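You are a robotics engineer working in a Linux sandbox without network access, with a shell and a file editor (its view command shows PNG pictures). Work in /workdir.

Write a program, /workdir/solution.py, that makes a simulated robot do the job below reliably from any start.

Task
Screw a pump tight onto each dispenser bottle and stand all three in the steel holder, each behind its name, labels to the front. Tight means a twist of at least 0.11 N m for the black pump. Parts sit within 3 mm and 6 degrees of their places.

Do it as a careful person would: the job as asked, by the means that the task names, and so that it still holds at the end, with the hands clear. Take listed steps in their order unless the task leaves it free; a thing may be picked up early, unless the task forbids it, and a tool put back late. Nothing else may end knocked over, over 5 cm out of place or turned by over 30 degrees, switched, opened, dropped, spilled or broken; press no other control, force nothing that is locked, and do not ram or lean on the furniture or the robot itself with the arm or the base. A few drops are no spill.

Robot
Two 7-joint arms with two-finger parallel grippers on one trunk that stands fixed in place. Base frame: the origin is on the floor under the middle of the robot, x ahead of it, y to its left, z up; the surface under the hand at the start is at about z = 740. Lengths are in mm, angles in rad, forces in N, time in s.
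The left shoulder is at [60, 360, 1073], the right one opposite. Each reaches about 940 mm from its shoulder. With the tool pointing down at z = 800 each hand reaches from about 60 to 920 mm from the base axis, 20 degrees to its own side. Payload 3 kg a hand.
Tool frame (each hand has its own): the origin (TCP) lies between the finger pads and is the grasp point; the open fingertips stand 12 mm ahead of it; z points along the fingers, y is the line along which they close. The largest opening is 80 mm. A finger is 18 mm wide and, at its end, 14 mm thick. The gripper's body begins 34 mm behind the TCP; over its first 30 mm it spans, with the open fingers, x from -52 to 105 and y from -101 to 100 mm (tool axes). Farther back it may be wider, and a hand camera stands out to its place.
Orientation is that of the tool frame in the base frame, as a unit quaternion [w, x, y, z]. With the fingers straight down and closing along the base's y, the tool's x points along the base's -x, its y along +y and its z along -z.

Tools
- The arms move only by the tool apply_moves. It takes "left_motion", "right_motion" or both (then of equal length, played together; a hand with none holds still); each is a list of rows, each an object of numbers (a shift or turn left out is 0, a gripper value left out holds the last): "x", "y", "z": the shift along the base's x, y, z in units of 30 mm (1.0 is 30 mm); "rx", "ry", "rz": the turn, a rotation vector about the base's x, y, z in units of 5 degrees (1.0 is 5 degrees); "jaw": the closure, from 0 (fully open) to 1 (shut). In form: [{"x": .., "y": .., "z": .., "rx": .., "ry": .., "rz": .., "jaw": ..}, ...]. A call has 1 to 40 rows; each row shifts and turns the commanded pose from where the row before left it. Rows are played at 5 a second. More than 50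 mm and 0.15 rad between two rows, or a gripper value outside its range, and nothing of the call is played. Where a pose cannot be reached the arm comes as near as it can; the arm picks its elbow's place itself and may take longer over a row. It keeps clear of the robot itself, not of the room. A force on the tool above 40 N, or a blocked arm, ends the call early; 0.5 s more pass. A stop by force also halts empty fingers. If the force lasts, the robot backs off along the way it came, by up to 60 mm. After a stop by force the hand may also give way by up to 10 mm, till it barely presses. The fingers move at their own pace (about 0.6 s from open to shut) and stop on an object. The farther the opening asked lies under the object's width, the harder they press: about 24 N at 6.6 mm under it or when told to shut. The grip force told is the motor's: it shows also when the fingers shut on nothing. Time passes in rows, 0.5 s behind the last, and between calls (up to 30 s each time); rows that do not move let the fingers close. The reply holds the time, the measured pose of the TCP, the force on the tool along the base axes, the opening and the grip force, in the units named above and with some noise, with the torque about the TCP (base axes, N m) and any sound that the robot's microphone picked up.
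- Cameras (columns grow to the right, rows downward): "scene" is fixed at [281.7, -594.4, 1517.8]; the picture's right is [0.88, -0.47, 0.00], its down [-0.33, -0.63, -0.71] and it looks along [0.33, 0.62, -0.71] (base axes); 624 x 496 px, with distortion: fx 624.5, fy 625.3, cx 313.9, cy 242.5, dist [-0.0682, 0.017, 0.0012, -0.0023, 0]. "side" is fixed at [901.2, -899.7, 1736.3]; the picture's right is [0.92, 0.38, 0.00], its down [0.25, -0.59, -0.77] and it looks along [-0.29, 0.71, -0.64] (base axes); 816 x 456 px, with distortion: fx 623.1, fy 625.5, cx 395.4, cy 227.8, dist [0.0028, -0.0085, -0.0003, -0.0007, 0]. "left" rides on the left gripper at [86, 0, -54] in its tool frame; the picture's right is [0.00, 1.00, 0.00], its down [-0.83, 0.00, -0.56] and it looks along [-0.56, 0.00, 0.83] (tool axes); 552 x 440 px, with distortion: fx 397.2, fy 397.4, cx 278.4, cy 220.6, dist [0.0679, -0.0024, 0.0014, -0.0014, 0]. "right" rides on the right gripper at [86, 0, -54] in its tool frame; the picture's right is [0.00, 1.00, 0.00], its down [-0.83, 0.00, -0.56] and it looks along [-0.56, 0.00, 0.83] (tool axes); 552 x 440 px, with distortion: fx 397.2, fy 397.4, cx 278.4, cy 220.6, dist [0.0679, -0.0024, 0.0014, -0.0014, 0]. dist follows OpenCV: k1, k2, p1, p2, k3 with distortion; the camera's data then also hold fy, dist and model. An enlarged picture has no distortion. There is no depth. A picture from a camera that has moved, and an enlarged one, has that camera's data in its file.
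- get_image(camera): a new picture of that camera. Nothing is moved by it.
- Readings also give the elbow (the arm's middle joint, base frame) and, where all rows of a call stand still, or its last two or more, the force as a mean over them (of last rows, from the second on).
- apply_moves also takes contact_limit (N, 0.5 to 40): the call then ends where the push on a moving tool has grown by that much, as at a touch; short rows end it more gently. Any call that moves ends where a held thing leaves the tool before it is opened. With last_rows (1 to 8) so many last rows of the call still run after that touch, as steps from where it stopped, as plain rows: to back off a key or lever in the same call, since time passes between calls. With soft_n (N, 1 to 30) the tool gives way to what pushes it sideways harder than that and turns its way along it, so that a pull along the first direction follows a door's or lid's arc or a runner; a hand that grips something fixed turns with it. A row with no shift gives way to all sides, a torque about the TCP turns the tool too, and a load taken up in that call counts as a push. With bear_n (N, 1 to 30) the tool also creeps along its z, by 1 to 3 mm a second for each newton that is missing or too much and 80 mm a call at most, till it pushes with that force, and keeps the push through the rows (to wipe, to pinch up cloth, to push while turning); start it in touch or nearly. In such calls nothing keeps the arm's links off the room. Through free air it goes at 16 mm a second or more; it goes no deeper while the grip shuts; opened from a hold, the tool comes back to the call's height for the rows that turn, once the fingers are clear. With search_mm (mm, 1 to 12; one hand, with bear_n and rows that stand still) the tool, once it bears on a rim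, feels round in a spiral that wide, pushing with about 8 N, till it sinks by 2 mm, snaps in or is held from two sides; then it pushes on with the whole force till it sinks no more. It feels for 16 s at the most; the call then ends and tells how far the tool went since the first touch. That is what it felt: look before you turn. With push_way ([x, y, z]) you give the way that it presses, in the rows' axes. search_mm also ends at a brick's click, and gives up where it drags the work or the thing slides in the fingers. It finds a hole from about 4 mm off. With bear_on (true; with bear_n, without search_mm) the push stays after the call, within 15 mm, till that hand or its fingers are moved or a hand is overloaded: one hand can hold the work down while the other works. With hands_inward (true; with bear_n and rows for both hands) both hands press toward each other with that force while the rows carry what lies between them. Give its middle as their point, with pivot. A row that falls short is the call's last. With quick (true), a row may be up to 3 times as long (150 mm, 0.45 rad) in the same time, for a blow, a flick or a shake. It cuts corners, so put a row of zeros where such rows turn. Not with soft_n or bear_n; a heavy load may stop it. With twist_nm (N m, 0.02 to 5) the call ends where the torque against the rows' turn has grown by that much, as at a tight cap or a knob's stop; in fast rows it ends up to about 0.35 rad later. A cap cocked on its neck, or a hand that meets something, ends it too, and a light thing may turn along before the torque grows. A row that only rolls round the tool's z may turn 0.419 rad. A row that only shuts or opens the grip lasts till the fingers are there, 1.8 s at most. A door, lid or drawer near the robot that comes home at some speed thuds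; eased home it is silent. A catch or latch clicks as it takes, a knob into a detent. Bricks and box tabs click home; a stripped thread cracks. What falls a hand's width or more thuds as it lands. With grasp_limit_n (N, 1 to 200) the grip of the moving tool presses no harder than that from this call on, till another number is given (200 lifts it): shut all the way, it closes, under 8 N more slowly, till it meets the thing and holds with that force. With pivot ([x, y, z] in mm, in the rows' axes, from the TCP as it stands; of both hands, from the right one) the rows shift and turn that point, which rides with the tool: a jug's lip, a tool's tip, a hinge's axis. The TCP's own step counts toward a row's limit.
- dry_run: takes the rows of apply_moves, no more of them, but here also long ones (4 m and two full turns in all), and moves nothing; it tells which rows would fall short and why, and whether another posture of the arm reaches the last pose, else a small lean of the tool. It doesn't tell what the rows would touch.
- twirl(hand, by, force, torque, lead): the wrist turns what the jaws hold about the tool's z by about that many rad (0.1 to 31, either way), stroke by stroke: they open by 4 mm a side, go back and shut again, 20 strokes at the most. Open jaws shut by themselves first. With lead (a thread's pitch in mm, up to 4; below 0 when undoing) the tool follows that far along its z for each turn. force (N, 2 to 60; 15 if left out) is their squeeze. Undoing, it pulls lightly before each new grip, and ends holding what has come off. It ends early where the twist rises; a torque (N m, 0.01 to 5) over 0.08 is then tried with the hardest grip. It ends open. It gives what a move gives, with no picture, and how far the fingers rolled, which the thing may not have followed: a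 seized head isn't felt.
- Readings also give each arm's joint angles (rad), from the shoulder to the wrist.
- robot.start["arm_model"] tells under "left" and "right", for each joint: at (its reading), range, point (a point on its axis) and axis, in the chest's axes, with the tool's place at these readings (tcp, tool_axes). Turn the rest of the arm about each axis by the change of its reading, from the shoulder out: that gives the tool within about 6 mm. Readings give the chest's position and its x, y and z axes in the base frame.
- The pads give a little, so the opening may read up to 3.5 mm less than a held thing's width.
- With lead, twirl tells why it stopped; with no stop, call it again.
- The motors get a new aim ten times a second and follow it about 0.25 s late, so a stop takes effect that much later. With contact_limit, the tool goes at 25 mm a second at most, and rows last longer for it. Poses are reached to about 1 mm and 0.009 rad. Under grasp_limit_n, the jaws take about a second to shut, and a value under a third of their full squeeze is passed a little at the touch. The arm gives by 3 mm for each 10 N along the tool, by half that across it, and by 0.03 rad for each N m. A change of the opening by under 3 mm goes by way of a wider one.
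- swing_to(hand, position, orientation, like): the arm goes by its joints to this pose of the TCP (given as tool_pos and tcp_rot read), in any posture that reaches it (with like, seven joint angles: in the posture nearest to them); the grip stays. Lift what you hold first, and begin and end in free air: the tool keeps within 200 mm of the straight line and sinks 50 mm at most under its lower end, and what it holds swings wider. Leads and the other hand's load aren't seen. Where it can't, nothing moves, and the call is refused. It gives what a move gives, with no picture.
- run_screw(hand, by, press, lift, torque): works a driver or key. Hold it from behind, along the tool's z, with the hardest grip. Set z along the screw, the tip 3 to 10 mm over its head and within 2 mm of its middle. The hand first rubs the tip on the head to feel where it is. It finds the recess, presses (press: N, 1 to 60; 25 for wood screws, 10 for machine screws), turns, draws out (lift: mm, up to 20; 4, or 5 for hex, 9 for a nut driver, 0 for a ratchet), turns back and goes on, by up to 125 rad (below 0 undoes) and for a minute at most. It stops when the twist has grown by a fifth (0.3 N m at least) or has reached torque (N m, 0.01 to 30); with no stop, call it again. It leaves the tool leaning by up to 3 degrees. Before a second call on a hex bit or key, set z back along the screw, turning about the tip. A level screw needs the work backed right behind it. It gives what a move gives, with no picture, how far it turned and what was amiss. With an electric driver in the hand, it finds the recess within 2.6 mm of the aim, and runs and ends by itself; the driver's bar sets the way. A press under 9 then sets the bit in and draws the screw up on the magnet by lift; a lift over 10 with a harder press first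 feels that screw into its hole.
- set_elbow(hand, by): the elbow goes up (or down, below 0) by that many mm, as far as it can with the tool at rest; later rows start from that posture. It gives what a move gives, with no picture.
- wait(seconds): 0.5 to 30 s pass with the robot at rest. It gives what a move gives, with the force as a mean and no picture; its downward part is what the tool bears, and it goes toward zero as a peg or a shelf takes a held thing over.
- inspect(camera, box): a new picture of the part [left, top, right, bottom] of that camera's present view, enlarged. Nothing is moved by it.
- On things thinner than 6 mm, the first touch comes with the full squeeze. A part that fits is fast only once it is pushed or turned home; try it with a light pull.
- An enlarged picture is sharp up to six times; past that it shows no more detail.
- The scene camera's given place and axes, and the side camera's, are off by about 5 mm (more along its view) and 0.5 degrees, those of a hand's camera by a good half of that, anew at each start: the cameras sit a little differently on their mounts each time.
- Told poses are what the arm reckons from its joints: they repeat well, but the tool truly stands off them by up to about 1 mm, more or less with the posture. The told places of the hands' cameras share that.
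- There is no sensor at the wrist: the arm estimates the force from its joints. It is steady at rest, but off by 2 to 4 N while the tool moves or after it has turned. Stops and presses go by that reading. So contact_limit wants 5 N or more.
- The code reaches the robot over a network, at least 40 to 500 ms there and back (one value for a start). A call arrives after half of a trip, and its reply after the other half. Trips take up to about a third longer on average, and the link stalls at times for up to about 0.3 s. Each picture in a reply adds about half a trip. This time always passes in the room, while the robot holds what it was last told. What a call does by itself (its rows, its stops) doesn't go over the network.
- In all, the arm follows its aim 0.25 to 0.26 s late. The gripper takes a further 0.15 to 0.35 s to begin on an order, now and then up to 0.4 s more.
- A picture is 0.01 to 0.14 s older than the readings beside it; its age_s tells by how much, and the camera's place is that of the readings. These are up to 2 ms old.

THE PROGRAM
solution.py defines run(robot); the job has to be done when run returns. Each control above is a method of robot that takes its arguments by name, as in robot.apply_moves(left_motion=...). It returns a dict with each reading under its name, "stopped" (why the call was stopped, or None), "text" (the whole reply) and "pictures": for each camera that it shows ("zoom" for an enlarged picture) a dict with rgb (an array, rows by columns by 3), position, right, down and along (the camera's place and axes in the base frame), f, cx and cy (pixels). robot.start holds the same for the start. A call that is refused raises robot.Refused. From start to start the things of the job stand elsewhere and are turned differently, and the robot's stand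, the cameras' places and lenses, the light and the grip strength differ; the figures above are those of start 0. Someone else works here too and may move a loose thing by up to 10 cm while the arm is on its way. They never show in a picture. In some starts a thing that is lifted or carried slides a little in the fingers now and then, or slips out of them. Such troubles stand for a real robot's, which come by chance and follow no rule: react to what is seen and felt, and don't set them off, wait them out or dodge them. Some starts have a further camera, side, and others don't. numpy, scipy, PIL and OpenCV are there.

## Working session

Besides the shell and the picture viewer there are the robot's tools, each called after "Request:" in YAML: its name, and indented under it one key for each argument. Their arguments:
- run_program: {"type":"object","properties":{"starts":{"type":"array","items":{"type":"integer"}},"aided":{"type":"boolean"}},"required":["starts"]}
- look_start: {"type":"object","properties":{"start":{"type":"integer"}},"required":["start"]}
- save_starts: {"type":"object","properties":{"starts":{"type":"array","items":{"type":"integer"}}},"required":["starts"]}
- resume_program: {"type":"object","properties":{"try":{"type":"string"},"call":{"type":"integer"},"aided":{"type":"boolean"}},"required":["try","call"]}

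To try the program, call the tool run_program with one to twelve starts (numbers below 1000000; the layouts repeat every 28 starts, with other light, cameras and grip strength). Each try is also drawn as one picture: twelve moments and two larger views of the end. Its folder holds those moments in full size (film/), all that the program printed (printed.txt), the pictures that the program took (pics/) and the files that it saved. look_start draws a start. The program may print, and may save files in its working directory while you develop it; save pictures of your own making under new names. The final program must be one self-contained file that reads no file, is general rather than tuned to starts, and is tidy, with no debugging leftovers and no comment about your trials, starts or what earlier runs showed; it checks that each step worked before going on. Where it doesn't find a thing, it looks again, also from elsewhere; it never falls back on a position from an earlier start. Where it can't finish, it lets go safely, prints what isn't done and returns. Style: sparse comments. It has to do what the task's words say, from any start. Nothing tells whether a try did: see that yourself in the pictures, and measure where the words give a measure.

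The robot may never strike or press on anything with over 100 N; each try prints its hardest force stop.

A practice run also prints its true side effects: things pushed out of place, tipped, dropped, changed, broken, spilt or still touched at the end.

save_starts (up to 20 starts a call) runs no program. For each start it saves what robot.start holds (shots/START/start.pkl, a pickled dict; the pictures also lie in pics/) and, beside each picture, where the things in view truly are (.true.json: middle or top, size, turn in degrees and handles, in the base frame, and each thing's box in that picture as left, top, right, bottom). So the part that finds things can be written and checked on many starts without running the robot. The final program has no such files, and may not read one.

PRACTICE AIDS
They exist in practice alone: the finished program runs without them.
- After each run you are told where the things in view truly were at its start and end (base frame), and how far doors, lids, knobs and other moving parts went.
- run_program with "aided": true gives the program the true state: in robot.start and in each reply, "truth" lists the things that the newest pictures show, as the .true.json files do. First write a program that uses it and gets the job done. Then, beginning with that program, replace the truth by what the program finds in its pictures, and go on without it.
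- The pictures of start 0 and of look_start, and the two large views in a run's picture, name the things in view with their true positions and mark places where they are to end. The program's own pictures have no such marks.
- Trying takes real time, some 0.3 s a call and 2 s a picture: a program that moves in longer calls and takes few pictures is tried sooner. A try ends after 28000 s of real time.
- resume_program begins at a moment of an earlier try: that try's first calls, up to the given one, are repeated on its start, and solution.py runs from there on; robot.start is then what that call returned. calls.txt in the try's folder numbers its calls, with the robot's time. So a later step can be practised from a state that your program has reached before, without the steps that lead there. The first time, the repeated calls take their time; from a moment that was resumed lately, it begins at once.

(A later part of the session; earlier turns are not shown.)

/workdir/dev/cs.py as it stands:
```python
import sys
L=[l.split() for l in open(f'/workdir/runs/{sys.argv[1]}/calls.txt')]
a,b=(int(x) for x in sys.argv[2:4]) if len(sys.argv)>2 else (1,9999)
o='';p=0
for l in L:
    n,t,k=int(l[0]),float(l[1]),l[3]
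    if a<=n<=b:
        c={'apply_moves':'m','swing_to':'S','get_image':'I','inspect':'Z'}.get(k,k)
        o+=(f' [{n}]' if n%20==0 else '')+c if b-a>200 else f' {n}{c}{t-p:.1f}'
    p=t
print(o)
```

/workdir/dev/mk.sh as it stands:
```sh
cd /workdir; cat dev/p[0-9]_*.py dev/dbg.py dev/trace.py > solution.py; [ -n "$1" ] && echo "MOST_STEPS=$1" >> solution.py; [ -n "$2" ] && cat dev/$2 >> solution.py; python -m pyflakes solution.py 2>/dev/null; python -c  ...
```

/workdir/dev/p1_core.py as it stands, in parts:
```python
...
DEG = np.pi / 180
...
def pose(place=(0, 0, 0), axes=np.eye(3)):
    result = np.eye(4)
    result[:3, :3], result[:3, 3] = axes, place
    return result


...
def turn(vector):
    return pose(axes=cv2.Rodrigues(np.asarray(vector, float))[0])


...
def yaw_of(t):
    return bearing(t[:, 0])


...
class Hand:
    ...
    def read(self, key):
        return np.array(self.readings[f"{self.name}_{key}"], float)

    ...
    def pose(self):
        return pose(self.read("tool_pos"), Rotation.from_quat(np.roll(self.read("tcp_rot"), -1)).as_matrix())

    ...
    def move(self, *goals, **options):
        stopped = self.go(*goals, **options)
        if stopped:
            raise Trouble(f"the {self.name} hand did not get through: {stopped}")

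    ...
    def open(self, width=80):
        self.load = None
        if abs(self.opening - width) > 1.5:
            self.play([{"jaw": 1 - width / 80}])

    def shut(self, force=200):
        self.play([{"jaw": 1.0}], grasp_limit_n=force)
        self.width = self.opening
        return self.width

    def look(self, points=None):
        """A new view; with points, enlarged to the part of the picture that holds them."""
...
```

```bash
cd /workdir && cat dev/p5_move.py
```

```text
# ---------------------------------------------------------------- handling things

HOVER, CARRY = 62.0, 50.0
PECKS = [r * heading(k * 2 * np.pi / n) for r, n in ((0, 1), (1, 6), (2, 12)) for k in range(n)]
STAND_SIDE, TABLE_SIDE, FAR_SIDE = 470.0, 640.0, 243.0
WITHIN_REACH = 960.0, 570.0


class Grasp:
    """Where the tool is on a part's axis, and how thick the part is there."""

    def __init__(self, height, width, yaw, lean, cost=0.0):
        self.tool = over((0, 0), height, yaw * DEG, lean * DEG) @ shift(z=-3.5)
        self.width, self.opening, self.cost = width, 80 if width > 40 else width + 16, cost

    def suits(self, shape):
        body = np.vstack([HAND_BODY, box_points((-20, 20), (-40, 40), (-40, -34), 4), finger_points(self.opening)])
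        return shape.distance(apply(self.tool, body)).min() > 2


def collar_grasps(height, leans=(0,)):
    """Grasps on the collar's flats that keep the fingers off the spout."""
    return [Grasp(height + 12.5, 30.5, front + aside, lean, abs(aside) / 60 + abs(lean) / 8)
            for front in (-90, 90) for aside in (0, -30, 30) for lean in leans]


def grasps_for(part):
    if not part.standing:
        height, width = (10, 31) if part.shape is PUMP else (88, 51.5)
        grasps = [Grasp(height, width, yaw, sign * lean, abs(lean - 65) / 30)
                  for yaw, sign in ((0, 1), (180, -1)) for lean in (45, 55, 65, 75, 90)]
    elif part.shape is BOTTLE:
        grasps = [Grasp(118 + abs(lean) / 6, 51.5, yaw, lean, abs(lean) / 8)
                  for yaw in range(0, 360, 30) for lean in (0, -12, 12, -24, 24)]
    else:
        grasps = collar_grasps(THREAD_SEAT * (part.shape is DISPENSER), (0, -12, 12, -24, 24))
    return [grasp for grasp in grasps if grasp.suits(part.shape)]


def flat_grasps(part):
    """Grasps on a lying part that is to stay lying."""
    if part.shape is PUMP:
        spots = (10, 31), (-38, 5), (-60, 5), (-85, 5), (-110, 5)
    else:
        spots = (75, 51.5), (100, 51.5), (45, 51.5)
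    grasps = [Grasp(height, width, yaw, sign * lean, k + abs(lean - 90) / 30) for k, (height, width) in enumerate(spots)
              for yaw, sign in ((0, 1), (180, -1)) for lean in (55, 70, 90, 110, 125)]
    return [grasp for grasp in grasps if grasp.suits(part.shape)]


def all_round(places, step=30):
    return [place @ turn(yaw * DEG * Z) for place in places for yaw in range(0, 360, step)]


class Handler:
    """Plans and makes the moves that look at, take and set down things."""

    def __init__(self, robot):
        readings = dict(robot.start)
        self.robot, self.scene = robot, Scene()
        self.left, self.right = self.hands = [Hand(robot, name, readings) for name in ("left", "right")]
        self.bases = [Part(ARM_BASE, "arm", upright(hand.arm.shoulder, TABLE)) for hand in self.hands]
        # After a setback, chance has a say among the ways to do a step.
        self.chance, self.variety = np.random.default_rng(), 0

    def other(self, hand):
        return self.right if hand is self.left else self.left

    def clearance(self, hand, postures, opening, ignore=None, beside=None):
        """How far the arm stays from the things and from the other arm, as that stands or in the posture beside."""
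        centres, radii = hand.arm.outline(postures, opening)
        other, balls = self.other(hand), np.flatnonzero(radii)
        headroom = (centres[..., 2] - radii)[:, :-len(finger_points(0))].min(1) - TABLE - 5
        # Beside the robot's stand and past the table's ends there may be furniture.
        widths = np.abs(centres[:, balls, 1])
        bounds = np.min([headroom, STAND_SIDE - widths[:, 0], TABLE_SIDE - widths.max(1)], 0)
        radii = radii + 8 * (radii > 0)
        gaps = [part.distance(centres) for part in self.scene.parts + self.bases if part not in (ignore, hand.load)]
        theirs, sizes = other.arm.outline(other.joints if beside is None else beside, other.opening)
        between = np.linalg.norm(centres[:, balls, None] - theirs[:, None, balls], axis=-1) - sizes[balls]
        nearest = np.minimum((np.min(gaps, 0) - radii).min(1), (between.min(2) - radii[balls]).min(1))
        return np.minimum(nearest, np.where(bounds < 0, bounds / 10, np.inf))

    def rate(self, hand, goals, opening=80, rise=0, ignore=None, beside=None):
        """What it costs to bring the tool down on each goal; infinite where it can't be done."""
        goals = np.reshape(goals, (-1, 4, 4))
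        postures, slack = hand.arm.natural(raised(goals, rise))
        slack[-hand.side * goals[:, 1, 3] > FAR_SIDE] = -1
        reached = np.flatnonzero(slack > 0.09)
        postures[reached], lower = hand.arm.solve(goals[reached], postures[reached])
        slack[reached] = np.minimum(slack[reached], lower)
        costs = np.full(len(goals), np.inf)
        reached = np.flatnonzero(slack > 0.09)
        for batch in np.array_split(reached, len(reached) // 200 + 1) if len(reached) else []:
            gap = self.clearance(hand, postures[batch], opening, ignore, beside)
            costs[batch] = np.where(gap > 3, 0.4 / np.minimum(slack[batch], 0.6) + 20 / np.clip(gap, 3, 40), np.inf)
        costs += np.maximum(-hand.side * goals[:, 1, 3] - 100, 0) / 200
        return costs + self.variety * self.chance.random(len(goals))

    def leeway(self, hand, postures):
        """How far the arm and its load stay from everything in each posture."""
        gaps = [self.clearance(hand, postures, hand.opening)]
        if hand.load:
            outline = np.vstack([hand.load.shape.corners[::4], hand.load.shape.axis])
            points = np.array([apply(tool @ hand.grip, outline) for tool in hand.arm.tools(postures)])
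            gaps += [part.distance(points).min(1) for part in self.scene.parts if part is not hand.load]
            gaps.append(points[..., 2].min(1) - TABLE)
        return np.min(gaps, 0)

    def hazard(self, hand, postures, least):
        """What a moment in each posture costs: a load that slips out should land softly on bare table."""
        gaps = self.leeway(hand, postures)
        costs = np.where(gaps > least, 0.06 + np.exp(2.5 - gaps / 6), np.inf)
        if hand.load:
            middles = (hand.arm.tools(postures) @ hand.grip @ pose(hand.load.shape.axis.mean(0)))[:, :3, 3]
            scatter, middles[:, 2] = 15 + 0.3 * np.abs(middles[:, 2] - TABLE), TABLE
            margins = np.minimum(self.scene.inside_edge(middles), (WITHIN_REACH - np.abs(middles[:, :2])).min(1))
            costs += 3 * np.exp(-margins / scatter)
            costs += scatter / 300 * np.exp(-self.scene.room(middles, hand.load) / scatter)
        return costs

    def detour(self, hand, last):
        """The postures on the least hazardous way to the last one, out of many that are drawn by lot."""
        arm, chance, ends, count = hand.arm, self.chance, np.array([hand.joints, last]), 1200
        seeds = ends[0] + chance.uniform(-0.3, 1.3, (count, 1)).clip(0, 1) * (ends[1] - ends[0])
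        spots = np.vstack([arm.tools(ends)[:, :3, 3], (620, hand.side * 150, 800 if hand.load else 1100)])
        goals = arm.tools(seeds)
        goals[:, :3, 3] = chance.dirichlet([0.5] * 3, count) @ spots + chance.normal(0, (60, 60, 20), (count, 3))
        goals[:, 2, 3] += 260 * chance.random(count) ** 3
        postures, slack = arm.solve(goals, seeds)
        nodes, least = np.vstack([ends, postures[slack > 0.08]]), min(self.leeway(hand, ends[:1])[0] - 1, 2)
        hazards, lengths = self.hazard(hand, nodes, least), 0.3 + np.abs(nodes[:, None] - nodes).max(2)
        costs, known = lengths * (hazards[:, None] + hazards) / 2, np.zeros(lengths.shape, bool)
        places = arm.tools(nodes)[:, :3, 3]
        spans = (np.linalg.norm(places[:, None] - places, axis=2) / 250) ** 2 + (lengths / 1.2) ** 2
        costs[spans > 3] = np.inf
        # Only the swings of the best way so far are worked out; long ones that are not are trusted less and less.
        for doubt in np.geomspace(0.1, 1e3, 300):
            guesses = np.where(known, costs, costs * (1 + doubt * spans))
            before, way = dijkstra(guesses, indices=0, return_predecessors=True)[1], [1]
            if before[1] < 0:
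                break
            while way[0]:
                way.insert(0, before[way[0]])
            if known[way[:-1], way[1:]].all():
                return nodes[way[1:-1]]
            for a, b in zip(way, way[1:]):
                if not known[a, b]:
                    costs[a, b] = lengths[a, b] * self.hazard(hand, np.linspace(nodes[a], nodes[b], 20), least).mean()
                    known[a, b] = True
        raise NoWay(f"there is no free way for the {hand.name} hand")

    def crossing(self, hand, goal, posture):
        """The two ends and the last posture of the lowest roomy swing to over the goal, or None."""
        arm, best, most = hand.arm, None, 3
        for height in range(900, 1300, 40):
            ends = []
            for low in (hand.aim, goal):
                end = at_height(low, max(low[2, 3], height))
                inward = (arm.shoulder - end[:3, 3]) * (1, 1, 0)
                if np.linalg.norm(inward) > 700:
                    end[:3, 3] += 0.4 * unit(inward) * max(end[2, 3] - max(low[2, 3], 1060), 0)
                ends.append(end)
            (first, second), slack = arm.solve(ends, np.array([hand.joints, posture]))
            gap = self.leeway(hand, np.linspace(first, second, 24)).min() if slack.min() > 0.02 else -1
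            if gap > most:
                best, most = (*ends, second), gap
            if most >= 25:
                break
        return best

    def travel(self, hand, goal):
        """Brings the tool to the goal, over or round whatever stands between."""
        start = hand.aim
        if apart(start, goal) < 20 and start[:3, 2] @ goal[:3, 2] > 0.95:
            return hand.move(*hand.way_to(goal, 3) if start[:3, 0] @ goal[:3, 0] < 0.9 else [goal])
        (posture,), (slack,) = hand.arm.natural(goal)
        if slack < 0.02:
            raise Trouble(f"the {hand.name} hand can't reach there")
        crossing = None if hand.load else self.crossing(hand, goal, posture)
        if not crossing:
            for between in self.detour(hand, posture):
                hand.swing(hand.arm.tools(between[None])[0], between)
            return hand.swing(goal, posture)
        first, last, like = crossing
        if first[2, 3] > start[2, 3]:
            hand.move(at_height(start, min(first[2, 3], max(start[2, 3], 1060))), first)
        hand.swing(last, like)
        if last[2, 3] > goal[2, 3]:
            hand.move(at_height(goal, min(last[2, 3], max(goal[2, 3], 1060))), goal)

    def park(self, hand):
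        goal = over((470, hand.side * 430), 1180, np.pi)
        if np.abs(hand.aim - goal)[:3, 3].max() > 15:
            self.travel(hand, goal)

    def look_from(self, hands, point, bearings, slopes, distances):
        """Turns a camera on a point from the handiest of these sides, and returns its hand, or None."""
        options = []
        for hand in hands:
            lens = apply(inverse(hand.first_view.tool), hand.first_view.told[:3, 3])
            goals = []
            for side, slope, distance in itertools.product(bearings, np.multiply(slopes, DEG), distances):
                eye = point + distance * (np.cos(slope) * heading(side) + np.sin(slope) * Z)
                goals.append(over(eye, eye[2], side, slope - 60 * DEG) @ pose(-lens))
            options += zip(self.rate(hand, goals) + np.linspace(0, 1, len(goals)), itertools.repeat(hand), goals)
        for cost, hand, goal in sorted(options, key=lambda option: option[0])[:12:3]:
            if np.isfinite(cost):
                with contextlib.suppress(NoWay, self.robot.Refused):
                    self.travel(hand, goal)
                    return hand
        return None

    def sight(self, hand, part, free=None, least=0.45):
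        """Measures a part that the hand is near."""
        shape = PUMP_TOP if part.shape is PUMP and part.standing else part.shape
        view = hand.look(apply(part.place, shape.corners) + 8 * unit(shape.corners - shape.corners.mean(0)))
        if shape is HOLDER:
            view.blank_parts(self.scene.bottles + self.scene.pumps)
        if free is None:
            free = STANDING if shape is HOLDER else SLIDING if part.standing else lying_freedom(part.place)
        skews = (0,) if part.standing else (0, -2.5, 2.5, -5, 5)
        places = [fit(shape, nudged(part.place, 0, skew * DEG * Z), [view], free, CLOSELY) for skew in skews]
        in_sight = 0.6 if part.standing and shape is not HOLDER else 0.2
        scores = [support(shape, place, [view], in_sight=in_sight) for place in places]
        if max(scores) < least:
            raise Trouble(f"the {part.name} is not where it was")
        part.place = places[np.argmax(scores)]

    def circuit(self, hand, part):
        """Tool poses over a standing part, with the camera on four sides of it."""
        top = apply(part.place, part.shape.corners)[:, 2].max()
        middle = over(part.place[:2, 3], top + 45, bearing(hand.arm.shoulder - part.place[:3, 3]))
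        roll = hand.arm.roll_sign * (hand.arm.low[6] + hand.arm.high[6]) / 2
        return [middle @ turn((roll + side) * Z) for side in (-2.25, -0.75, 0.75, 2.25)]

    def look_round(self, hand, part):
        """Measures a standing part from all sides, which also trues up the hand's camera."""
        shape = PUMP_TOP if part.shape is PUMP else part.shape
        views = []
        for goal in self.circuit(hand, part):
            hand.move(goal) if views else self.travel(hand, goal)
            views.append(hand.look(apply(part.place, shape.corners * (1.3, 1.3, 1))))
        mount, place = hand.mount, part.place
        if shape is not BOTTLE:
            place = spout_turned(fit(shape, place, views, SLIDING), views, THREAD_SEAT * (shape is DISPENSER))
        place = fit(shape, place, views, SLIDING if shape is BOTTLE else STANDING, (10, *CLOSELY), hand.doubt)
        if min(support(shape, place, [view]) for view in views) < 0.4:
            hand.mount = mount
            raise Trouble(f"the {part.name} is not where it was")
        part.place, hand.doubt = place, 0.5 if shape is PUMP_TOP else 0.2
        return views

    def plan(self, part, grasps, targets, rises, hands=None):
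        """The best hand, grasp and target for moving a part, or None."""
        options = []
        for hand in hands or self.hands:
            taking = [self.rate(hand, part.frame @ grasp.tool, grasp.opening, rises[0], part)[0] + grasp.cost
                      for grasp in grasps]
            for k in np.argsort(taking)[:max(4, 1500 // len(targets))]:
                if np.isfinite(taking[k]):
                    goals = raised(np.array(targets) @ grasps[k].tool, 6)
                    costs = self.rate(hand, goals, grasps[k].opening, rises[1], part)
                    costs += 2 * rises[1] / self.scene.inside_edge(goals[:, :3, 3])
                    options.append((taking[k] + costs.min(), hand, grasps[k], targets[costs.argmin()]))
        best = min(options, key=lambda option: option[0], default=(np.inf,))
        return best[1:] if np.isfinite(best[0]) else None

    def come_down(self, hand, goal, part):
        hand.move(raised(goal, HOVER - 10))
        if hand.lower(goal) > 3:
            raise Trouble(f"the fingers met something at the {part.name}")
        hand.settle(goal)

    def take(self, hand, part, grasp, free=None, force=200):
        hand.open(grasp.opening)
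        self.travel(hand, raised(part.frame @ grasp.tool, HOVER))
        self.sight(hand, part, free)
        self.come_down(hand, part.frame @ grasp.tool, part)
        if abs(hand.shut(force) - grasp.width) > 4:
            raise Trouble(f"the fingers missed the {part.name}")
        hand.load, hand.grip = part, inverse(hand.pose) @ part.place

    def lift(self, hand, rise, speed=80):
        hand.way_back = raised(hand.aim, rise), hand.pose[2, 3]
        hand.move(hand.way_back[0], speed=speed)

    def draw_aside(self, hand):
        """Moves a lifted part away from the rack if it may reach under its top."""
        goals = [hand.aim] + [pose(42 * heading(k * np.pi / 6)) @ hand.aim for k in range(12)]
        gaps = [min(self.scene.rack_gap(hand.load.shape, goal @ hand.grip), 42) for goal in goals]
        if gaps[0] < 42:
            hand.move(goals[np.argmax(gaps * np.isfinite(self.rate(hand, goals, hand.opening)))], speed=80)

    def watch(self, hand):
        """A view by the other hand of a pump that is held from the side, or None if it has no place to look from."""
        place = hand.load.place
        sides = bearing(hand.pose[:, 2]) + np.outer((70, 55, 85, 100, 40, 25, 115), (DEG, -DEG)).ravel()
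        eye = self.look_from([self.other(hand)], apply(place, -50 * Z), sides, (32, 22, 42, 52), (380, 480, 600))
        if not eye:
            return None
        view = eye.look(apply(place, box_points((-50, 50), (-50, 50), (-TUBE_LENGTH, PUMP_HEIGHT))))
        view.blank(hand.pose, np.split(finger_points(hand.opening), 2))
        self.park(eye)
        return view

    def check_grip(self, hand):
        """Measures how the load sits in the fingers now, where that matters."""
        part, (across, closing, along) = hand.load, hand.pose[:3, :3].T
        if hand.opening < 2:
            raise Trouble(f"the {part.name} slipped out of the fingers")
        view, part.place = None, hand.pose @ hand.grip
        if part.standing and along[2] < -0.85:
            view = hand.look()
            slides = (0,) if hand.keeps_hold else (14, 22, 30)
            guesses = [raised(part.place, -slid) for slid in slides]
        elif part.standing and part.shape is PUMP:
            view = self.watch(hand)
            guesses = [hand.pose @ turn(swung * DEG * Y) @ hand.grip for swung in range(-24, 25, 3)]
        if view:
            free = freedom((2 * across, closing, 3 * along), (2 * DEG * unit(np.cross(closing, Z)), 4 * DEG * closing))
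            places = [fit(part.shape, guess, [view], free, CLOSELY, about=hand.pose) for guess in guesses]
            part.place = max(places + guesses, key=lambda place: support(part.shape, place, [view]))
        hand.grip, hand.width = inverse(hand.pose) @ part.place, hand.opening

    def low_way(self, hand, goal):
        """Tool poses that lead to the goal with the load low over the table and away from its edge."""
        scene, part, start = self.scene, hand.load, hand.aim
        below = start[2, 3] - apply(start @ hand.grip, part.shape.corners)[:, 2].min()
        margins = (42, below + 22), (70, 25), (125, -20)
        heights = np.max([scene.relief(part, radius) + up for radius, up in margins], 0)
        heights = np.maximum(heights, min(start[2, 3], goal[2, 3]))
        risks = (heights - below - TABLE) ** 2 * (1 + 9 * (scene.inside_edge(GROUND) < 60))
        ways = []
        for via in GROUND[100:-60:16, 80:-80:16].reshape(-1, 3):
            corners = np.array([start[:2, 3], via[:2], goal[:2, 3]])
            run = np.r_[0, np.cumsum(np.linalg.norm(np.diff(corners, axis=0), axis=1))]
            marks = np.linspace(0, run[-1], int(run[-1] / 22) + 4)
            path = np.column_stack([np.interp(marks, run, c) for c in corners.T])
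            under = tuple(cells(path).T[::-1])
            ways.append((run[-1] * risks[under].mean(), np.c_[path, ndimage.maximum_filter1d(heights[under], 3)]))
        for _, path in sorted(ways, key=lambda way: way[0])[:30]:
            poses = np.r_[[start], hand.way_to(goal, len(path) - 1)]
            poses[:, :3, 3] = path
            postures, slack = hand.arm.natural(poses)
            if slack.min() > 0.02 and self.clearance(hand, postures, hand.opening).min() > 3:
                return [*poses, goal]
        return None

    def bring(self, hand, target, rise):
        """Carries the load to just over its target; looks at it there, and whenever it is felt to slide."""
        for _ in range(4):
            goal = raised(target, rise) @ inverse(hand.grip)
            way = self.low_way(hand, goal) if hand.load.standing and goal[2, 2] < -0.85 else None
            if way is None:
                self.travel(hand, goal)
            while way and hand.keeps_hold:
                hand.move(*way[:7], speed=120)
                way = way[7:]
            self.check_grip(hand)
            if not way:
                return hand.move(raised(target, rise) @ inverse(hand.grip), speed=80)
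        raise Trouble(f"the {hand.load.name} does not stay still in the fingers")

    def peck(self, hand, target, rim, play):
        """Takes the load past a rim that it meets so far over its target, trying round about if it lands on it."""
        goal = target @ inverse(hand.grip)
        if hand.lower(raised(goal, rim + 7)) > 2:
            hand.move(raised(hand.aim, 6), speed=40)
        for offset in PECKS:
            above = at_height(pose(play * offset) @ goal, hand.pose[2, 3])
            hand.move(nudged(hand.aim, difference(hand.pose, above)[0], 0 * Z), speed=60)
            hand.settle(above, play / 5)
            if hand.sink(goal[2, 3] + rim - 6, 10) < 3 and hand.sink(goal[2, 3] + 6) < rim / 2:
                return
            # A rim that is met a little early tells that the load has slid down in the fingers.
            early = hand.pose[2, 3] - goal[2, 3] - rim
            if 2 < early < 12:
                goal = raised(goal, early)
                hand.grip = inverse(goal) @ target
            hand.move(at_height(hand.aim, max(hand.pose[2, 3], goal[2, 3] + rim) + 7), speed=60)
        raise Trouble(f"the {hand.load.name} met something on its way down")

    def feed(self, hand, target, rim=0.0):
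        """Lets the load down onto its target."""
        if hand.load.shape is PUMP and hand.load.standing:
            self.peck(hand, raised(target, 85), rim + TUBE_LENGTH - 85, 6.0)
            hand.way_back = hand.aim, (target @ inverse(hand.grip))[2, 3]
        goal = target @ inverse(hand.grip)
        if rim:
            self.peck(hand, target, rim, 1.5)
        if rim or hand.lower(raised(goal, 8)) < 3:
            hand.sink(goal[2, 3] - 4, 8)
```

```bash
cd /workdir && cat dev/p2_shapes.py dev/p3_view.py; grep -n "def spout_turned" -A14 dev/p4_find.py; cat dev/dbg.py dev/trace.py
```

```text
# ---------------------------------------------------------------- the parts
# Every part has z up and -y to its front (label, spout, names).  A pump's origin is the middle of
# its collar's lower edge, any other part's the middle of its foot.

KINDS = ("shampoo", "conditioner", "shower gel")
BOTTLE_RADIUS, BOTTLE_HEIGHT = 26.0, 152.0
TUBE_LENGTH, PUMP_HEIGHT, COLLAR_RADIUS = 125.0, 44.0, 15.65
THREAD_START, THREAD_SEAT, THREAD_TURN = 143.3, 137.3, 4 * np.pi
THREAD_LEAD = (THREAD_START - THREAD_SEAT) / THREAD_TURN
HOLDER_HEIGHT, HOLDER_FLOOR, HOLDER_HOLES = 45.0, 7.0, (-82.0, 0.0, 82.0)
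RACK_HEIGHT, RACK_HOLES = 135.0, (-65.0, 0.0, 65.0)
LEAFLET_SLOPE = 62 * DEG


def ring(radius, z=0.0, x=0.0, count=48):
    """Points and tangents of a level circle."""
    angle = np.arange(count) * 2 * np.pi / count
    out = np.column_stack([np.cos(angle), np.sin(angle), np.zeros(count)])
    return radius * out + (x, 0, z), np.cross(Z, out)


def line(a, b, spacing=5.0):
    a, b = np.array(a, float), np.array(b, float)
    points = np.linspace(a, b, int(np.linalg.norm(b - a) / spacing) + 2)[1:-1]
    return points, np.tile(unit(b - a), (len(points), 1))


def rectangle(x, y, z):
    corners = [(x, y, z), (-x, y, z), (-x, -y, z), (x, -y, z)]
    return [line(corners[i - 1], corners[i]) for i in range(4)]


def lathed(*profile):
    return np.vstack([ring(radius, z)[0] for radius, z in profile])


def rod(a, b, radius):
    """A round bar in the y-z plane."""
    across = np.array([X, unit(np.cross(X, np.subtract(b, a)))])
    circle = ring(radius, count=16)[0][:, :2] @ across
    return np.vstack([circle + a, circle + b])


def solid(low, high, radius=0.0, x=(0, 0), y=(0, 0)):
    """An upright box, grown sideways by a radius."""
    return np.mean([x, y, (low, high)], 1), np.ptp([x, y, (low, high)], axis=1) / 2, radius


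class Shape:
    """A part's convex pieces and curves, which pictures show, and the solids that it fills."""

    def __init__(self, pieces=(), curves=(), solids=(), black=(), spacing=2.5):
        self.pieces, self.solids, self.spacing = list(pieces), solids, spacing
        self.black = np.reshape(black, (-1, 3))
        self.points, self.tangents = (np.vstack([np.empty((0, 3))] + [c[i] for c in curves]) for i in (0, 1))
        self.corners = np.vstack([self.points, *self.pieces])

    @property
    def axis(self):
        return np.linspace(self.corners.min(0), self.corners.max(0), 20) * Z

    def distance(self, points):
        nearest = np.inf
        for middle, half, radius in self.solids:
            out = np.abs(points - middle) - half
            aside = np.linalg.norm(np.maximum(out[..., :2], 0), axis=-1) + np.minimum(out[..., :2].max(-1), 0) - radius
            outside = np.hypot(np.maximum(aside, 0), np.maximum(out[..., 2], 0))
            nearest = np.minimum(nearest, outside + np.minimum(np.maximum(aside, out[..., 2]), 0))
        return nearest

    def edges(self, view, place):
        """Points of the part that lie on edges in the view, and the edges' normals there."""
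        hulls = []
        for piece in self.pieces:
            flat = view.project(apply(place, piece))
            order = cv2.convexHull(np.float32(flat), returnPoints=False)[:, 0]
            order = np.r_[order, order[0]]
            hulls.append((piece[order], flat[order], unit(np.diff(flat[order], axis=0))[:, ::-1] * (1, -1)))
        along = view.project(apply(place, self.points + self.tangents)) - view.project(apply(place, self.points))
        points, normals = [self.points], [unit(along)[:, ::-1] * (1, -1)]
        for corners, flat, outward in hulls:
            run = np.r_[0, np.cumsum(np.linalg.norm(np.diff(corners, axis=0), axis=1))]
            marks = np.arange(self.spacing / 2, run[-1], self.spacing)
            samples = np.column_stack([np.interp(marks, run, c) for c in corners.T])
            seen = view.project(apply(place, samples))
            free = np.ones(len(samples), bool)
            for _, other, away in hulls:
                if other is not flat:
                    free &= (seen @ away.T - (other[:-1] * away).sum(1)).max(1) > 1.5
            points.append(samples[free])
            normals.append(outward[np.searchsorted(run, marks) - 1][free])
        return np.vstack(points), np.vstack(normals)


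def pump_solids(z, play=0.0):
    return [solid(z, z + 20 + play, 16), solid(z, z + PUMP_HEIGHT + play, 12),
            solid(z + 30, z + 42 + play, 4, y=(-35, 0))]


BODY = lathed((23, 0), (25.2, 1.2), (26, 4), (26, 118), (24.8, 125), (23, 128), (20, 131), (13, 135.5))
NECK = lathed((12, 135), (11.7, BOTTLE_HEIGHT))
BODY_SOLIDS = [solid(0, 132, BOTTLE_RADIUS), solid(0, BOTTLE_HEIGHT, 12)]
COLLAR = lathed((COLLAR_RADIUS, 0), (COLLAR_RADIUS, 16.5), (14, 19))
STEM = lathed((6.5, 19), (6.5, 32))
HEAD = lathed((12.1, 32), (12.1, 42), (10, PUMP_HEIGHT))
SPOUT = [rod((0, -8, 38), (0, -30, 38), 3.55), rod((0, -30, 38), (0, -35.5, 33), 3.45)]
SPOUT_LINE = line((0, -16, 38), (0, -34, 38), 3)[0]
TOP = [COLLAR, STEM, HEAD, *SPOUT]
TUBE = [lathed((3, -TUBE_LENGTH), (3, -26)), lathed((3.3, -26), (7.5, -18), (7.5, 0))]
BLACK = np.vstack([ring(12.5, 14, count=12)[0], ring(8, 37, count=6)[0]])
RACK_FRAME = [box_points(x, (-25, 25), (low, RACK_HEIGHT))
              for x, low in (((-105, 105), RACK_HEIGHT - 3), ((-105, -102), 0), ((102, 105), 0))]
LEAFLET_TOP = 300 * np.array([np.cos(LEAFLET_SLOPE), np.sin(LEAFLET_SLOPE)])

BARE_BODY = Shape([BODY, NECK])
BOTTLE = Shape([BODY, NECK], [ring(9.4, BOTTLE_HEIGHT)], BODY_SOLIDS)
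DISPENSER = Shape([BODY] + [piece + THREAD_SEAT * Z for piece in TOP], [], BODY_SOLIDS + pump_solids(THREAD_SEAT),
                  BLACK + THREAD_SEAT * Z, 2.0)
PUMP = Shape(TOP + TUBE, [], pump_solids(0) + [solid(-TUBE_LENGTH, 0, 3), solid(-25, 0, 7.5)], BLACK, 1.5)
PUMP_TOP = Shape(TOP, [], pump_solids(0), BLACK, 1.0)
HOLDER = Shape([], rectangle(128, 36, HOLDER_HEIGHT) + [ring(27, HOLDER_HEIGHT, x) for x in HOLDER_HOLES],
               [solid(0, HOLDER_HEIGHT, x=(-128, 128), y=(-36, 36))])
RACK = Shape(RACK_FRAME + [box_points((-105, 105), (-45, 45), (0, 4))], [],
             [solid(0, RACK_HEIGHT, x=(-105, 105), y=(-25, 25)), solid(0, 4, x=(-105, 105), y=(-45, 45))], spacing=4)
# The leaflet's last solid is the wall behind it.
LEAFLET = Shape([], [line((-210, 0, 3), (210, 0, 3))] + [line((x, 0, 3), (x, *LEAFLET_TOP / 3)) for x in (-210, 210)],
                [solid(0, (k + 1) * LEAFLET_TOP[1] / 8, x=(-210, 210), y=(k * LEAFLET_TOP[0] / 8, 195))
                 for k in range(8)] + [solid(0, 2000, x=(-900, 900), y=(200, 900))])
ARM_BASE = Shape(solids=[solid(0, 320, 100)])
TABLE_EDGE = Shape([], [line((-350, 0, 0), (350, 0, 0))])

# Flat pieces of the parts, to search for.
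MOUTH = Shape([], [ring(9.4, BOTTLE_HEIGHT)])
CROWN = Shape([HEAD + THREAD_SEAT * Z], black=ring(8, THREAD_SEAT + 40, count=6)[0])
FLAT_PUMP = Shape([COLLAR, HEAD, TUBE[1], lathed((3, -55), (3, -26))], black=BLACK)
RACK_TOP = Shape([], rectangle(105, 25, RACK_HEIGHT) + [ring(8.5, RACK_HEIGHT, x, 24) for x in RACK_HOLES])
LEAFLET_FOOT = Shape([], [line((-210, 0, 3), (210, 0, 3))])


# ---------------------------------------------------------------- pictures

class View:
    """A picture from a hand's camera, with the fingers blanked out."""

    def __init__(self, picture, hand):
        self.hand, self.tool = hand, hand.pose
        self.focal = np.array([picture["f"], picture.get("fy", picture["f"])])
        self.centre = np.array([picture["cx"], picture["cy"]])
        self.lens = picture.get("dist", np.zeros(5))
        axes = np.column_stack([picture[key] for key in ("right", "down", "along")])
        self.told = pose(picture["position"], Rotation.from_matrix(axes).as_matrix())
        self.image = cv2.GaussianBlur(np.float32(picture["rgb"]), (0, 0), 0.8) + 6
        self.blank(self.tool, np.split(finger_points(hand.opening), 2))

    def blank(self, place, pieces):
        hidden = np.zeros(self.image.shape[:2], np.uint8)
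        for piece in pieces:
            grown = (piece[:, None] + box_points((-3, 3), (-3, 3), (-3, 3))).reshape(-1, 3)
            cv2.fillConvexPoly(hidden, cv2.convexHull(np.int32(self.project(apply(place, grown)))), 1)
        self.image[hidden > 0] = np.nan

    def blank_parts(self, parts):
        for part in parts:
            if part.place is not None:
                self.blank(part.place, part.shape.pieces)

    @property
    def camera(self):
        return self.told @ self.hand.mount

    def project(self, points, camera=None):
        local = apply(inverse(self.camera if camera is None else camera), points)
        flat = np.clip(local[..., :2] / np.maximum(local[..., 2:], 20), -20, 20)
        x, y = flat[..., 0], flat[..., 1]
        k1, k2, p1, p2, k3 = self.lens
        r2 = np.minimum(x * x + y * y, 1.2)
        gain = 1 + r2 * (k1 + r2 * (k2 + r2 * k3))
        bent = np.stack([x * gain + 2 * p1 * x * y + p2 * (r2 + 2 * x * x),
                         y * gain + 2 * p2 * x * y + p1 * (r2 + 2 * y * y)], -1)
        return bent * self.focal + self.centre

    def scale(self, point):
        """Pixels to the mm at a point."""
        return self.focal[0] / max(apply(inverse(self.camera), point)[2], 30)

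    def pixels(self, where):
        where = np.float32(where)
        found = cv2.remap(self.image, where.reshape(len(where), -1, 2), None, cv2.INTER_LINEAR,
                          borderMode=cv2.BORDER_CONSTANT, borderValue=(np.nan,) * 3)
        return found.reshape(*where.shape[:-1], 3)

    def colours(self, points):
        return self.pixels(self.project(points))

    def shows(self, shape, place):
        """The share of a part that lies in the picture."""
        return np.isfinite(self.colours(apply(place, shape.corners))).mean()

    def table_colour(self):
        table = self.colours(box_points((420, 660), (-600, 600), (TABLE, TABLE), 20))
        table = table[np.isfinite(table[:, 0])]
        return np.nanmedian(table if len(table) > 40 else self.image[::9, 9], 0)

    def tints(self, points):
        """Colours as logarithms, with the table's taken out."""
        return np.log(self.colours(points) / self.table_colour)

    def streaks(self, lines, width):
        """How much darker each line is than both its sides."""
        where = self.project(lines)
        aside = width * self.scale(lines[0, 0]) * unit(where[:, -1:] - where[:, :1])[..., ::-1] * (1, -1)
        middle, left, right = (np.log(self.pixels(where + k * aside).max(2)) for k in (0, -1, 1))
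        return np.nan_to_num(np.clip(np.minimum(left, right) - middle, 0, 0.3)).mean(1)

    def edges_near(self, where, normals, reach):
        """How far along each normal the likeliest edge lies, and how clear it is (0 to 1; nan: unseen)."""
        stride = max(0.5, reach / 16)
        steps = np.arange(-np.ceil(reach / stride) - 3, np.ceil(reach / stride) + 4) * stride
        across = where[:, None] + steps[:, None] * normals[:, None]
        aside = 2 * normals[:, None, ::-1] * (1, -1)
        strips = [self.pixels(across + k * aside) for k in (-1, 0, 1)]
        colour = sum(strips) / 3
        level = colour[:, 1:-1].mean(2) + 25
        slope = np.linalg.norm(colour[:, 2:] - colour[:, :-2], axis=2) / (2 * min(stride, 1)) / level
        slant = np.linalg.norm(strips[2] - strips[0], axis=2)[:, 1:-1] / 4 / level
        before, middle, after = slope[:, :-2], slope[:, 1:-1], slope[:, 2:]
        clear = middle ** 2 / (middle ** 2 + 6 * slant[:, 1:-1] ** 2 + 0.018 ** 2)
        clear = np.where((middle >= before) & (middle > after), clear, 0)
        merit = clear * np.nan_to_num(middle) ** 0.3 * np.exp(-(steps[2:-2] / reach) ** 2)
        best = np.arange(len(where)), merit.argmax(1)
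        bend = np.maximum(2 * middle[best] - before[best] - after[best], 1e-6)
        offset = steps[2:-2][best[1]] + stride * np.clip((after[best] - before[best]) / (2 * bend), -1, 1)
        return np.nan_to_num(offset), np.where(np.isnan(middle[:, middle.shape[1] // 2]), np.nan, clear[best])


def freedom(shifts=(), spins=()):
    """The ways a pose may change in a fit, each as long as it is likely to be."""
    return np.array([np.r_[s, 0, 0, 0] for s in shifts] + [np.r_[0, 0, 0, s] for s in spins])


def lying_freedom(place, *shifts):
    return freedom((20 * X, 20 * Y, *shifts), (0.5 * Z, 0.3 * place[:3, 2]))


SLIDING = freedom((20 * X, 20 * Y))
STANDING = freedom((20 * X, 20 * Y), (0.5 * Z,))
MOUNTING = freedom(3 * np.eye(3), 0.3 * DEG * np.eye(3))
CLOSELY = 8, 6, 4, 2.5, 1.5, 1, 0.7


def fit(shape, place, views, free, reaches=(6, 4, 2.5, 1.5, 1), doubt=0.0, about=None):
    """Moves a part's pose until its edges lie on those of one hand's pictures.

    With a doubt (up to 1) the way that the camera sits on its mount is trued up as well.
    """
    hand = views[0].hand
    first_mount, about = hand.mount, place if about is None else about
    values = np.zeros(len(free) + 6 * bool(doubt))

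    def unpack(v):
        mount = nudged(first_mount, *np.split(doubt * v[len(free):] @ MOUNTING, 2)) if doubt else first_mount
        return nudged(about, *np.split(v[:len(free)] @ free, 2)) @ inverse(about) @ place, mount

    def misses(v, matches):
        now, mount = unpack(v)
        return np.concatenate([((view.project(apply(now, points), view.told @ mount) - found) * normals).sum(1) / spread
                               for view, (points, normals, found, spread) in zip(views, matches)])

    for reach in reaches:
        now, hand.mount = unpack(values)
        matches, weights = [], []
        for view in views:
            points, normals = shape.edges(view, now)
            where = view.project(apply(now, points))
            span = max(reach * view.scale(apply(now, shape.corners.mean(0))), 1.5)
            offset, clear = view.edges_near(where, normals, span)
            matches.append((points, normals, where + offset[:, None] * normals, 0.4 * span))
            weights.append(np.nan_to_num(clear))
        miss = misses(values, matches)
        slopes = np.column_stack([(misses(values + 1e-3 * e, matches) - miss) / 1e-3 for e in np.eye(len(values))])
        step = np.zeros(len(values))
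        for _ in range(6):
            weight = np.concatenate(weights) / (1 + (miss + slopes @ step) ** 2) ** 1.5 / 4
            step = -np.linalg.solve(slopes.T * weight @ slopes + np.eye(len(values)), slopes.T * weight @ miss + values)
        values += step
    now, hand.mount = unpack(values)
    return now


def support(shape, place, views, within=1.0, in_sight=0.6):
    """The share of a part's edges that the pictures show where they should be; less if too few are in sight."""
    total, count, most = 0.0, 0, 1
    for view in views:
        points, normals = shape.edges(view, place)
        span = max(within * view.scale(apply(place, shape.corners.mean(0))), 1.2)
        offset, clear = view.edges_near(view.project(apply(place, points)), normals, 2 * span)
        total += np.nansum(clear * (np.abs(offset) < span))
        count += np.isfinite(clear).sum()
        most = max(most, len(points))
    return total / max(count, in_sight * most)
78:def spout_turned(place, views, height=0.0):
79-    """The pose, turned about its own axis until the spout lies on a dark streak."""
80-    turned = [place @ turn(angle * DEG * Z) for angle in range(0, 360, 3)]
81-    spouts = np.array([apply(t, SPOUT_LINE + height * Z) for t in turned])
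82-    scores = sum(view.streaks(spouts, 7.0) for view in views) + 0.03 * dark_share(spouts, views)
83-    return turned[ndimage.gaussian_filter1d(scores * (spouts[:, -1, 2] > TABLE), 1.0, mode="wrap").argmax()]
84-
85-
86-def confirm(shape, guess, views):
87-    """How well the pictures bear out a part near the guess, and its pose."""
88-    results = [(0.0, guess)]
89-    for own in by_hand([view for view in views if view.shows(shape, guess) > 0.25]):
90-        place = guess
91-        if len(shape.black):
92-            place = spout_turned(fit(shape, place, own, SLIDING, (8, 5)), own, THREAD_SEAT * (shape is DISPENSER))

import sys as _sys, pickle as _pickle, time as _time
def T(rd,n): return [t for t in rd['truth'] if n in t['name']]
_DATA=[]; TAG=['']; TRUTH={}
_vi=View.__init__
def _vinit(self,picture,hand):
    _vi(self,picture,hand); self.n=len(_DATA)
    p={k:v for k,v in picture.items() if k!='rgb'}; p['jpg']=cv2.imencode('.png',picture['rgb'])[1]
    p['mount']=hand.mount; p['truth']=SPY.truth; _DATA.append((TAG[0],hand.name,p,hand.pose,hand.opening))
View.__init__=_vinit
class Spy:
    def __init__(s,r): s._r=r; s.start=r.start; s.Refused=r.Refused; s.n=0; s.t=0; s.truth=[]
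    def __getattr__(s,k):
        def f(**a):
            s.n+=1; r=getattr(s._r,k)(**a); s.t=r.get('time_s',s.t)
            s.truth=r.get('truth',[])
            for t in s.truth if 'exp' in globals() else []: TRUTH[(t['name'],tuple(t['centre']))]=t
            x=[x[:160] for x in r['text'].split('\n') if any(w in x for w in('heard','leant','struck','left the','slid'))]
            if r['stopped'] or x: print(f'      #{s.n} t={s.t} {k} stopped:',str(r['stopped'])[:110],x)
            return r
        return f
_run=globals().get('run')
def run(robot):
    global SPY
    so=_sys.stdout; _sys.stdout=open('log.txt','w',buffering=1)
    np.set_printoptions(precision=2,suppress=True,linewidth=200)
    robot=SPY=Spy(robot)
    if 'left' not in robot.start['pictures']:
        robot.start=dict(robot.start)
        robot.start['pictures']={n:robot.get_image(camera=n)['pictures'][n] for n in('left','right')}
    try:
        if 'exp' in globals():
            rd=dict(robot.start); exp(robot,rd,Hand(robot,'left',rd),Hand(robot,'right',rd))
        else: _run(robot)
    except Exception:
        import traceback; traceback.print_exc(file=_sys.stdout)
    _pickle.dump((_DATA,list(TRUTH.values())),open('data.pkl','wb'))
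    _sys.stdout=so

def _f(a):
    if isinstance(a,Hand): return a.name[0].upper()
    if isinstance(a,Part): return a.name[:7]+('*' if a.shape is DISPENSER else '')+(_f(a.place) if a.place is not None else '?')
    if isinstance(a,Grasp): return f'G(z{a.tool[2,3]:.0f} yaw{bearing(a.tool[:,1])/DEG+90:.0f} lean{np.arctan2(a.tool[2,0],-a.tool[2,2])/DEG:.0f})'
    if isinstance(a,np.ndarray) and a.shape==(4,4) and abs(a[2,2])<.1: return f'({a[0,3]:.1f},{a[1,3]:.1f},{a[2,3]:.1f} ax{bearing(a[:,2])/DEG:.1f} roll{bearing(-a[2])/DEG:.0f})'
    if isinstance(a,np.ndarray) and a.shape==(4,4): return f'({a[0,3]:.1f},{a[1,3]:.1f},{a[2,3]:.1f} {yaw_of(a)/DEG:.1f}'+(f' t{np.arccos(min(1,abs(a[2,2])))/DEG:.1f})' if abs(a[2,2])<.99999 else ')')
    if isinstance(a,(list,tuple)): return '['+','.join(_f(x) for x in a)+']' if len(a)<4 else f'[{len(a)}]'
    if isinstance(a,(float,np.floating)): return f'{a:.2f}'
    if isinstance(a,(str,int,bool,type(None))): return str(a)
    if isinstance(a,np.ndarray) and a.size==1: return f'{a.item():.2f}'
    return '.'
_depth=[0]
def _wrap(cls,name,after=None,pre=True):
    f=getattr(cls,name)
    def g(self,*a,**k):
        ind=' '*_depth[0]
        if pre: print(f'{ind}{name} #{SPY.n} v{len(_DATA)}',*[_f(x) for x in a])
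        _depth[0]+=1; t0=_time.process_time()
        try: r=f(self,*a,**k)
        finally: _depth[0]-=1
        if after: print(f'{ind}{name}=>',after(self,r,*a),f'{_time.process_time()-t0:.0f}s' if _time.process_time()-t0>3 else '')
        return r
    setattr(cls,name,g)
def _tr(p):
    c=[t for t in SPY.truth if p.name[:5] in t['name']]
    if not c or p.place is None: return ''
    t=min(c,key=lambda t:np.linalg.norm(t['centre']-p.place[:3,3])); return f"TRUE{[int(x) for x in t['centre']]} {t['yaw']:.0f} t{t['tilt']}"
_sup=support; _last=[0]
def support(*a,**k):
    _last[0]=_sup(*a,**k); return _last[0]
_Ti=Trouble.__init__
def _tinit(s,m): _Ti(s,m); print(f'!! #{SPY.n} v{len(_DATA)} sup {_last[0]:.2f}',m)
Trouble.__init__=_tinit
for n in 'true_up read_holder bring_to_work hang_up steady fetch_pump fit_pump stand let_go lay_handy sweep_out'.split(): _wrap(Job,n)
_wrap(Scene,'update',lambda s,r,v:f'v{v[0].n}-{v[-1].n} '+' '.join(_f(p) for p in s.parts)+str(s.missing() or ''),False)
_wrap(Job,'plan',lambda s,r,*a:_f(r),False)
_wrap(Job,'sight',lambda s,r,h,p,*a:f'v{len(_DATA)-1} {_f(p)} {_last[0]:.2f} {_tr(p)}',False)
_wrap(Job,'look_round',lambda s,r,h,p:f'v{len(_DATA)-4} {_f(p)} {_last[0]:.2f} {_tr(p)} mount {h.mount[:3,3]}',False)
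_wrap(Job,'check_grip',lambda s,r,h,*a:f'#{SPY.n} v{len(_DATA)-1} grip{_f(h.grip)} {_f(h.load)} w{h.opening} {_tr(h.load)}',False)
_wrap(Job,'feed',lambda s,r,h,t,*a:f'#{SPY.n} {_f(h.pose@h.grip)} for {_f(t)}',False)
_sk=Hand.sink
def _sink(s,z,*a):
    r=_sk(s,z,*a)
    if r>3: print(f'    landed #{SPY.n} {r:.1f} at {s.pose[:3,3]}',_tr(s.load))
    return r
Hand.sink=_sink
MOST_STEPS=28
_tw=Job.twist; _tws=[]
def _twist(s):
    r=_tw(s); _tws.append(f'{r:.2f}/{s.right.opening}'); return r
Job.twist=_twist
def _aft(s,r,b,p):
    o=f'#{SPY.n} {r:.2f} {b.turned/DEG:.0f} z{s.right.pose[2,3]:.1f} gf{s.left.read("grip_force")} '+' '.join(_tws[-10:]); _tws.clear(); return o
_wrap(Job,'stroke',_aft,False)
_rl=read_label
def read_label(p,v):
    r=_rl(p,v); print(f'  label {wrap(r+yaw_of(p.place))/DEG:.1f} rel {r/DEG:.1f}'); return r
_pl=Hand.play
def _play(s,rows,**k):
    r=_pl(s,rows,**k); a,b=difference(s.aim,s.pose)
    if not r and (np.linalg.norm(a)>3 or np.linalg.norm(b)>1.7*DEG): print(f'      off #{SPY.n} {s.name}',a,b/DEG,s.joints)
    return r
Hand.play=_play
_up=Scene.update
def _update(s,v):
    first=s.leaflet.place is None; _up(s,v)
    if first: print('edge',_f(s.edge.place))
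    if first and SPY.start['time_s']>1:
        for b in s.bottles:
            if b.place is not None and b.shape is DISPENSER and s.floor(b)>TABLE: b.tight=b.checked=True
Scene.update=_update
_sw=Hand.swing
def _swing(s,goal,like):
    a,t=s.pose,SPY.t
    try: _sw(s,goal,like)
    finally:
        if s.load: print(f'    swing #{SPY.n} {SPY.t-t:.1f}s',a[:3,3].round(),goal[:3,3].round(),'at',s.pose[:3,3].round(),'dq',s.joints-like)
Hand.swing=_swing
```

```bash
cd /workdir && python dev/cs.py 041_start56011 340 400; python dev/cs.py 041_start56019 645 712; ls runs/041_start56011; cat dev/x_state.py; sed -n 1,77p dev/p4_find.py
```

```text
 340m1.0 341m1.1 342m1.0 343m1.1 344m2.1 345m1.9 346m1.5 347m2.4 348m4.9 349m3.9 350m1.9 351m1.7 352m5.6 353Z0.4 354m1.4 355m3.0 356m1.1 357m1.1 358m1.1 359m1.1 360m2.3 361m4.7 362m2.0 363m1.3 364m1.7 365m5.7 366Z0.4 367m1.3 368m3.0 369m1.1 370m1.1 371m1.1 372m1.0 373m3.0 374m4.7 375m1.6 376m1.5 377m1.7 378m5.6 379Z0.4 380m1.3 381m3.0 382m1.1 383m1.1 384m2.5 385m2.1 386m1.0 387m1.1 388m1.1 389m1.1 390m1.2 391m1.1 392m1.4 393m1.7 394Z0.4 395m1.7 396S3.1 397m1.5 398m3.7 399S2.7 400S2.1
 645m1.6 646m1.7 647m2.5 648m4.8 649m1.4 650m1.9 651m1.9 652m5.8 653Z0.4 654m1.4 655m3.1 656m1.2 657m1.1 658m1.4 659m1.1 660m2.0 661m4.8 662m1.8 663m1.6 664m1.7 665m5.7 666Z0.5 667m1.5 668m3.2 669m1.2 670m1.1 671m1.1 672m1.3 673m2.0 674m4.7 675m2.0 676m1.5 677m1.8 678m5.8 679Z0.4 680m1.4 681m3.1 682m1.2 683m1.3 684m1.1 685m1.1 686m2.1 687m4.7 688m1.4 689m1.1 690m1.2 691m1.1 692m1.2 693m1.7 694m1.8 695m5.8 696Z0.4 697m1.5 698m3.2 699m2.0 700m1.2 701m1.1 702m1.1 703m1.5 704m1.8 705Z0.4 706m1.8 707S3.1 708m1.5 709m3.8 710S4.1 711S2.9 712I0.6
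calls.txt
film
film.png
pics
printed.txt
solution.py

def exp(robot,rd,L,R):
    print(rd['text'][:900])
    for h in (L,R): print(h.name,repr(h.pose),repr(h.joints),h.arm.low,h.arm.high,h.arm.natural(h.pose))


# ---------------------------------------------------------------- finding things

CELL = 2.5
GROUND = np.dstack(np.meshgrid(np.arange(100, 1050, CELL), np.arange(-720, 720, CELL), [0.0]))


def cells(points):
    """The column and the row of GROUND under each point."""
    return np.int32(np.round((points[..., :2] - GROUND[0, 0, :2]) / CELL))


class PlanView:
    @staticmethod
    def project(points):
        return points[:, :2]


def hues(tints):
    """For each tint, whether it is that of each of the KINDS: orange, cream, teal."""
    orange = tints[..., 0] - tints[..., 2] > 0.45
    teal = tints[..., 1] - tints[..., 0] > 0.17
    return np.stack([orange, ~orange & ~teal & (tints.max(-1) > -0.4), teal], -1)


def blackness(tints):
    return np.clip((-0.35 - tints.max(-1)) / 0.3, 0, 1) * ~hues(tints).any(-1)


def dark_share(points, views):
    dark = np.array([blackness(view.tints(points)) for view in views])
    return np.nansum(dark, (0, -1)) / np.maximum(np.isfinite(dark).sum((0, -1)), 1)


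def by_hand(views):
    return [[view for view in views if view.hand is hand] for hand in dict.fromkeys(view.hand for view in views)]


def features(views, z):
    """The way that edges run, and small black spots, as if all that is seen lay at one height."""
    total, seen = 0, 0
    for view in views:
        tints = view.tints(GROUND + z * Z)
        dy, dx = np.gradient(tints, axis=(0, 1))
        power = (dx * dx + dy * dy).sum(2) + 0.04 ** 2
        layer = np.dstack([(dx * dx - dy * dy).sum(2) / power, (2 * dx * dy).sum(2) / power, blackness(tints)])
        total, seen = total + np.nan_to_num(layer), seen + np.isfinite(layer)
    layer = cv2.GaussianBlur(np.float32(total / np.maximum(seen, 1)), (0, 0), 0.7)
    layer[..., 2] = ndimage.white_tophat(layer[..., 2], 19)
    return layer


def search(stencil, resting, views, region, yaws=(0,), count=8):
    """The likeliest poses of a part that rests that way, going by a flat piece of its outline."""
    points, normals = stencil.edges(PlanView, resting)
    points, black = apply(resting, points), apply(resting, stencil.black)
    half = int(np.linalg.norm(points[:, :2], axis=1).max() / CELL) + 2
    found = []
    for own in by_hand(views):
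        layer = np.pad(features(own, np.median(points[:, 2])), ((half, half), (half, half), (0, 0)))
        best, best_yaw = np.zeros((2, *GROUND.shape[:2]))
        for yaw in np.multiply(yaws, DEG):
            kernel = np.zeros((2 * half + 1, 2 * half + 1, 3), np.float32)
            angle = 2 * (bearing(normals.T) + yaw)
            for where, value in ((points, np.column_stack([np.cos(angle), np.sin(angle), 0 * angle])), (black, Z / 2)):
                column, row, _ = np.int32(apply(turn(yaw * Z), where) / CELL + half + 0.5).T
                np.add.at(kernel, (row, column), value / max(len(where), 1))
            score = cv2.matchTemplate(layer, kernel, cv2.TM_CCORR) * region
            best_yaw[score > best] = yaw
            best = np.maximum(best, score)
        peaks = (best == ndimage.maximum_filter(best, 17)) & (best > 0.08)
        ranked = sorted(zip(best[peaks], GROUND[peaks].tolist(), best_yaw[peaks]), reverse=True)
        found += [upright(xy, 0, yaw) @ resting for _, xy, yaw in ranked[:count]]
    return found
```

```bash
cd /workdir && cat > dev/x_twist.py <<'E'

def exp(robot,rd,L,R):
    def tw(): return (R.read("torque")[2]-L.read("torque")[2])/2
    def yaws():
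        R.look()
        near=[t for t in SPY.truth if np.linalg.norm(np.array(t['centre'][:2])-R.pose[:2,3])<30]
        return ' '.join(f"{t['name'][:9]} {t['yaw']:.1f} z{t['centre'][2]:.1f}" for t in near)
    print('held',f'{tw():.2f}',R.opening,yaws())
    R.open(46); print('open',f'{tw():.2f}',yaws())
    R.move(R.aim@turn(-8*DEG*Z)); R.shut(38); print('shut',f'{tw():.2f}',R.opening,yaws())
    for k in range(10):
        R.move(R.aim@turn(2*DEG*Z)); print(k,f'{tw():.2f}',R.opening,f'{yaw_of(R.pose)/DEG:.1f}',yaws())
    R.open(46); print('open',f'{tw():.2f}',yaws())
E
export OMP_NUM_THREADS=1 OPENBLAS_NUM_THREADS=1; bash dev/mk.sh "" x_twist.py
```

```text
(no output)
```

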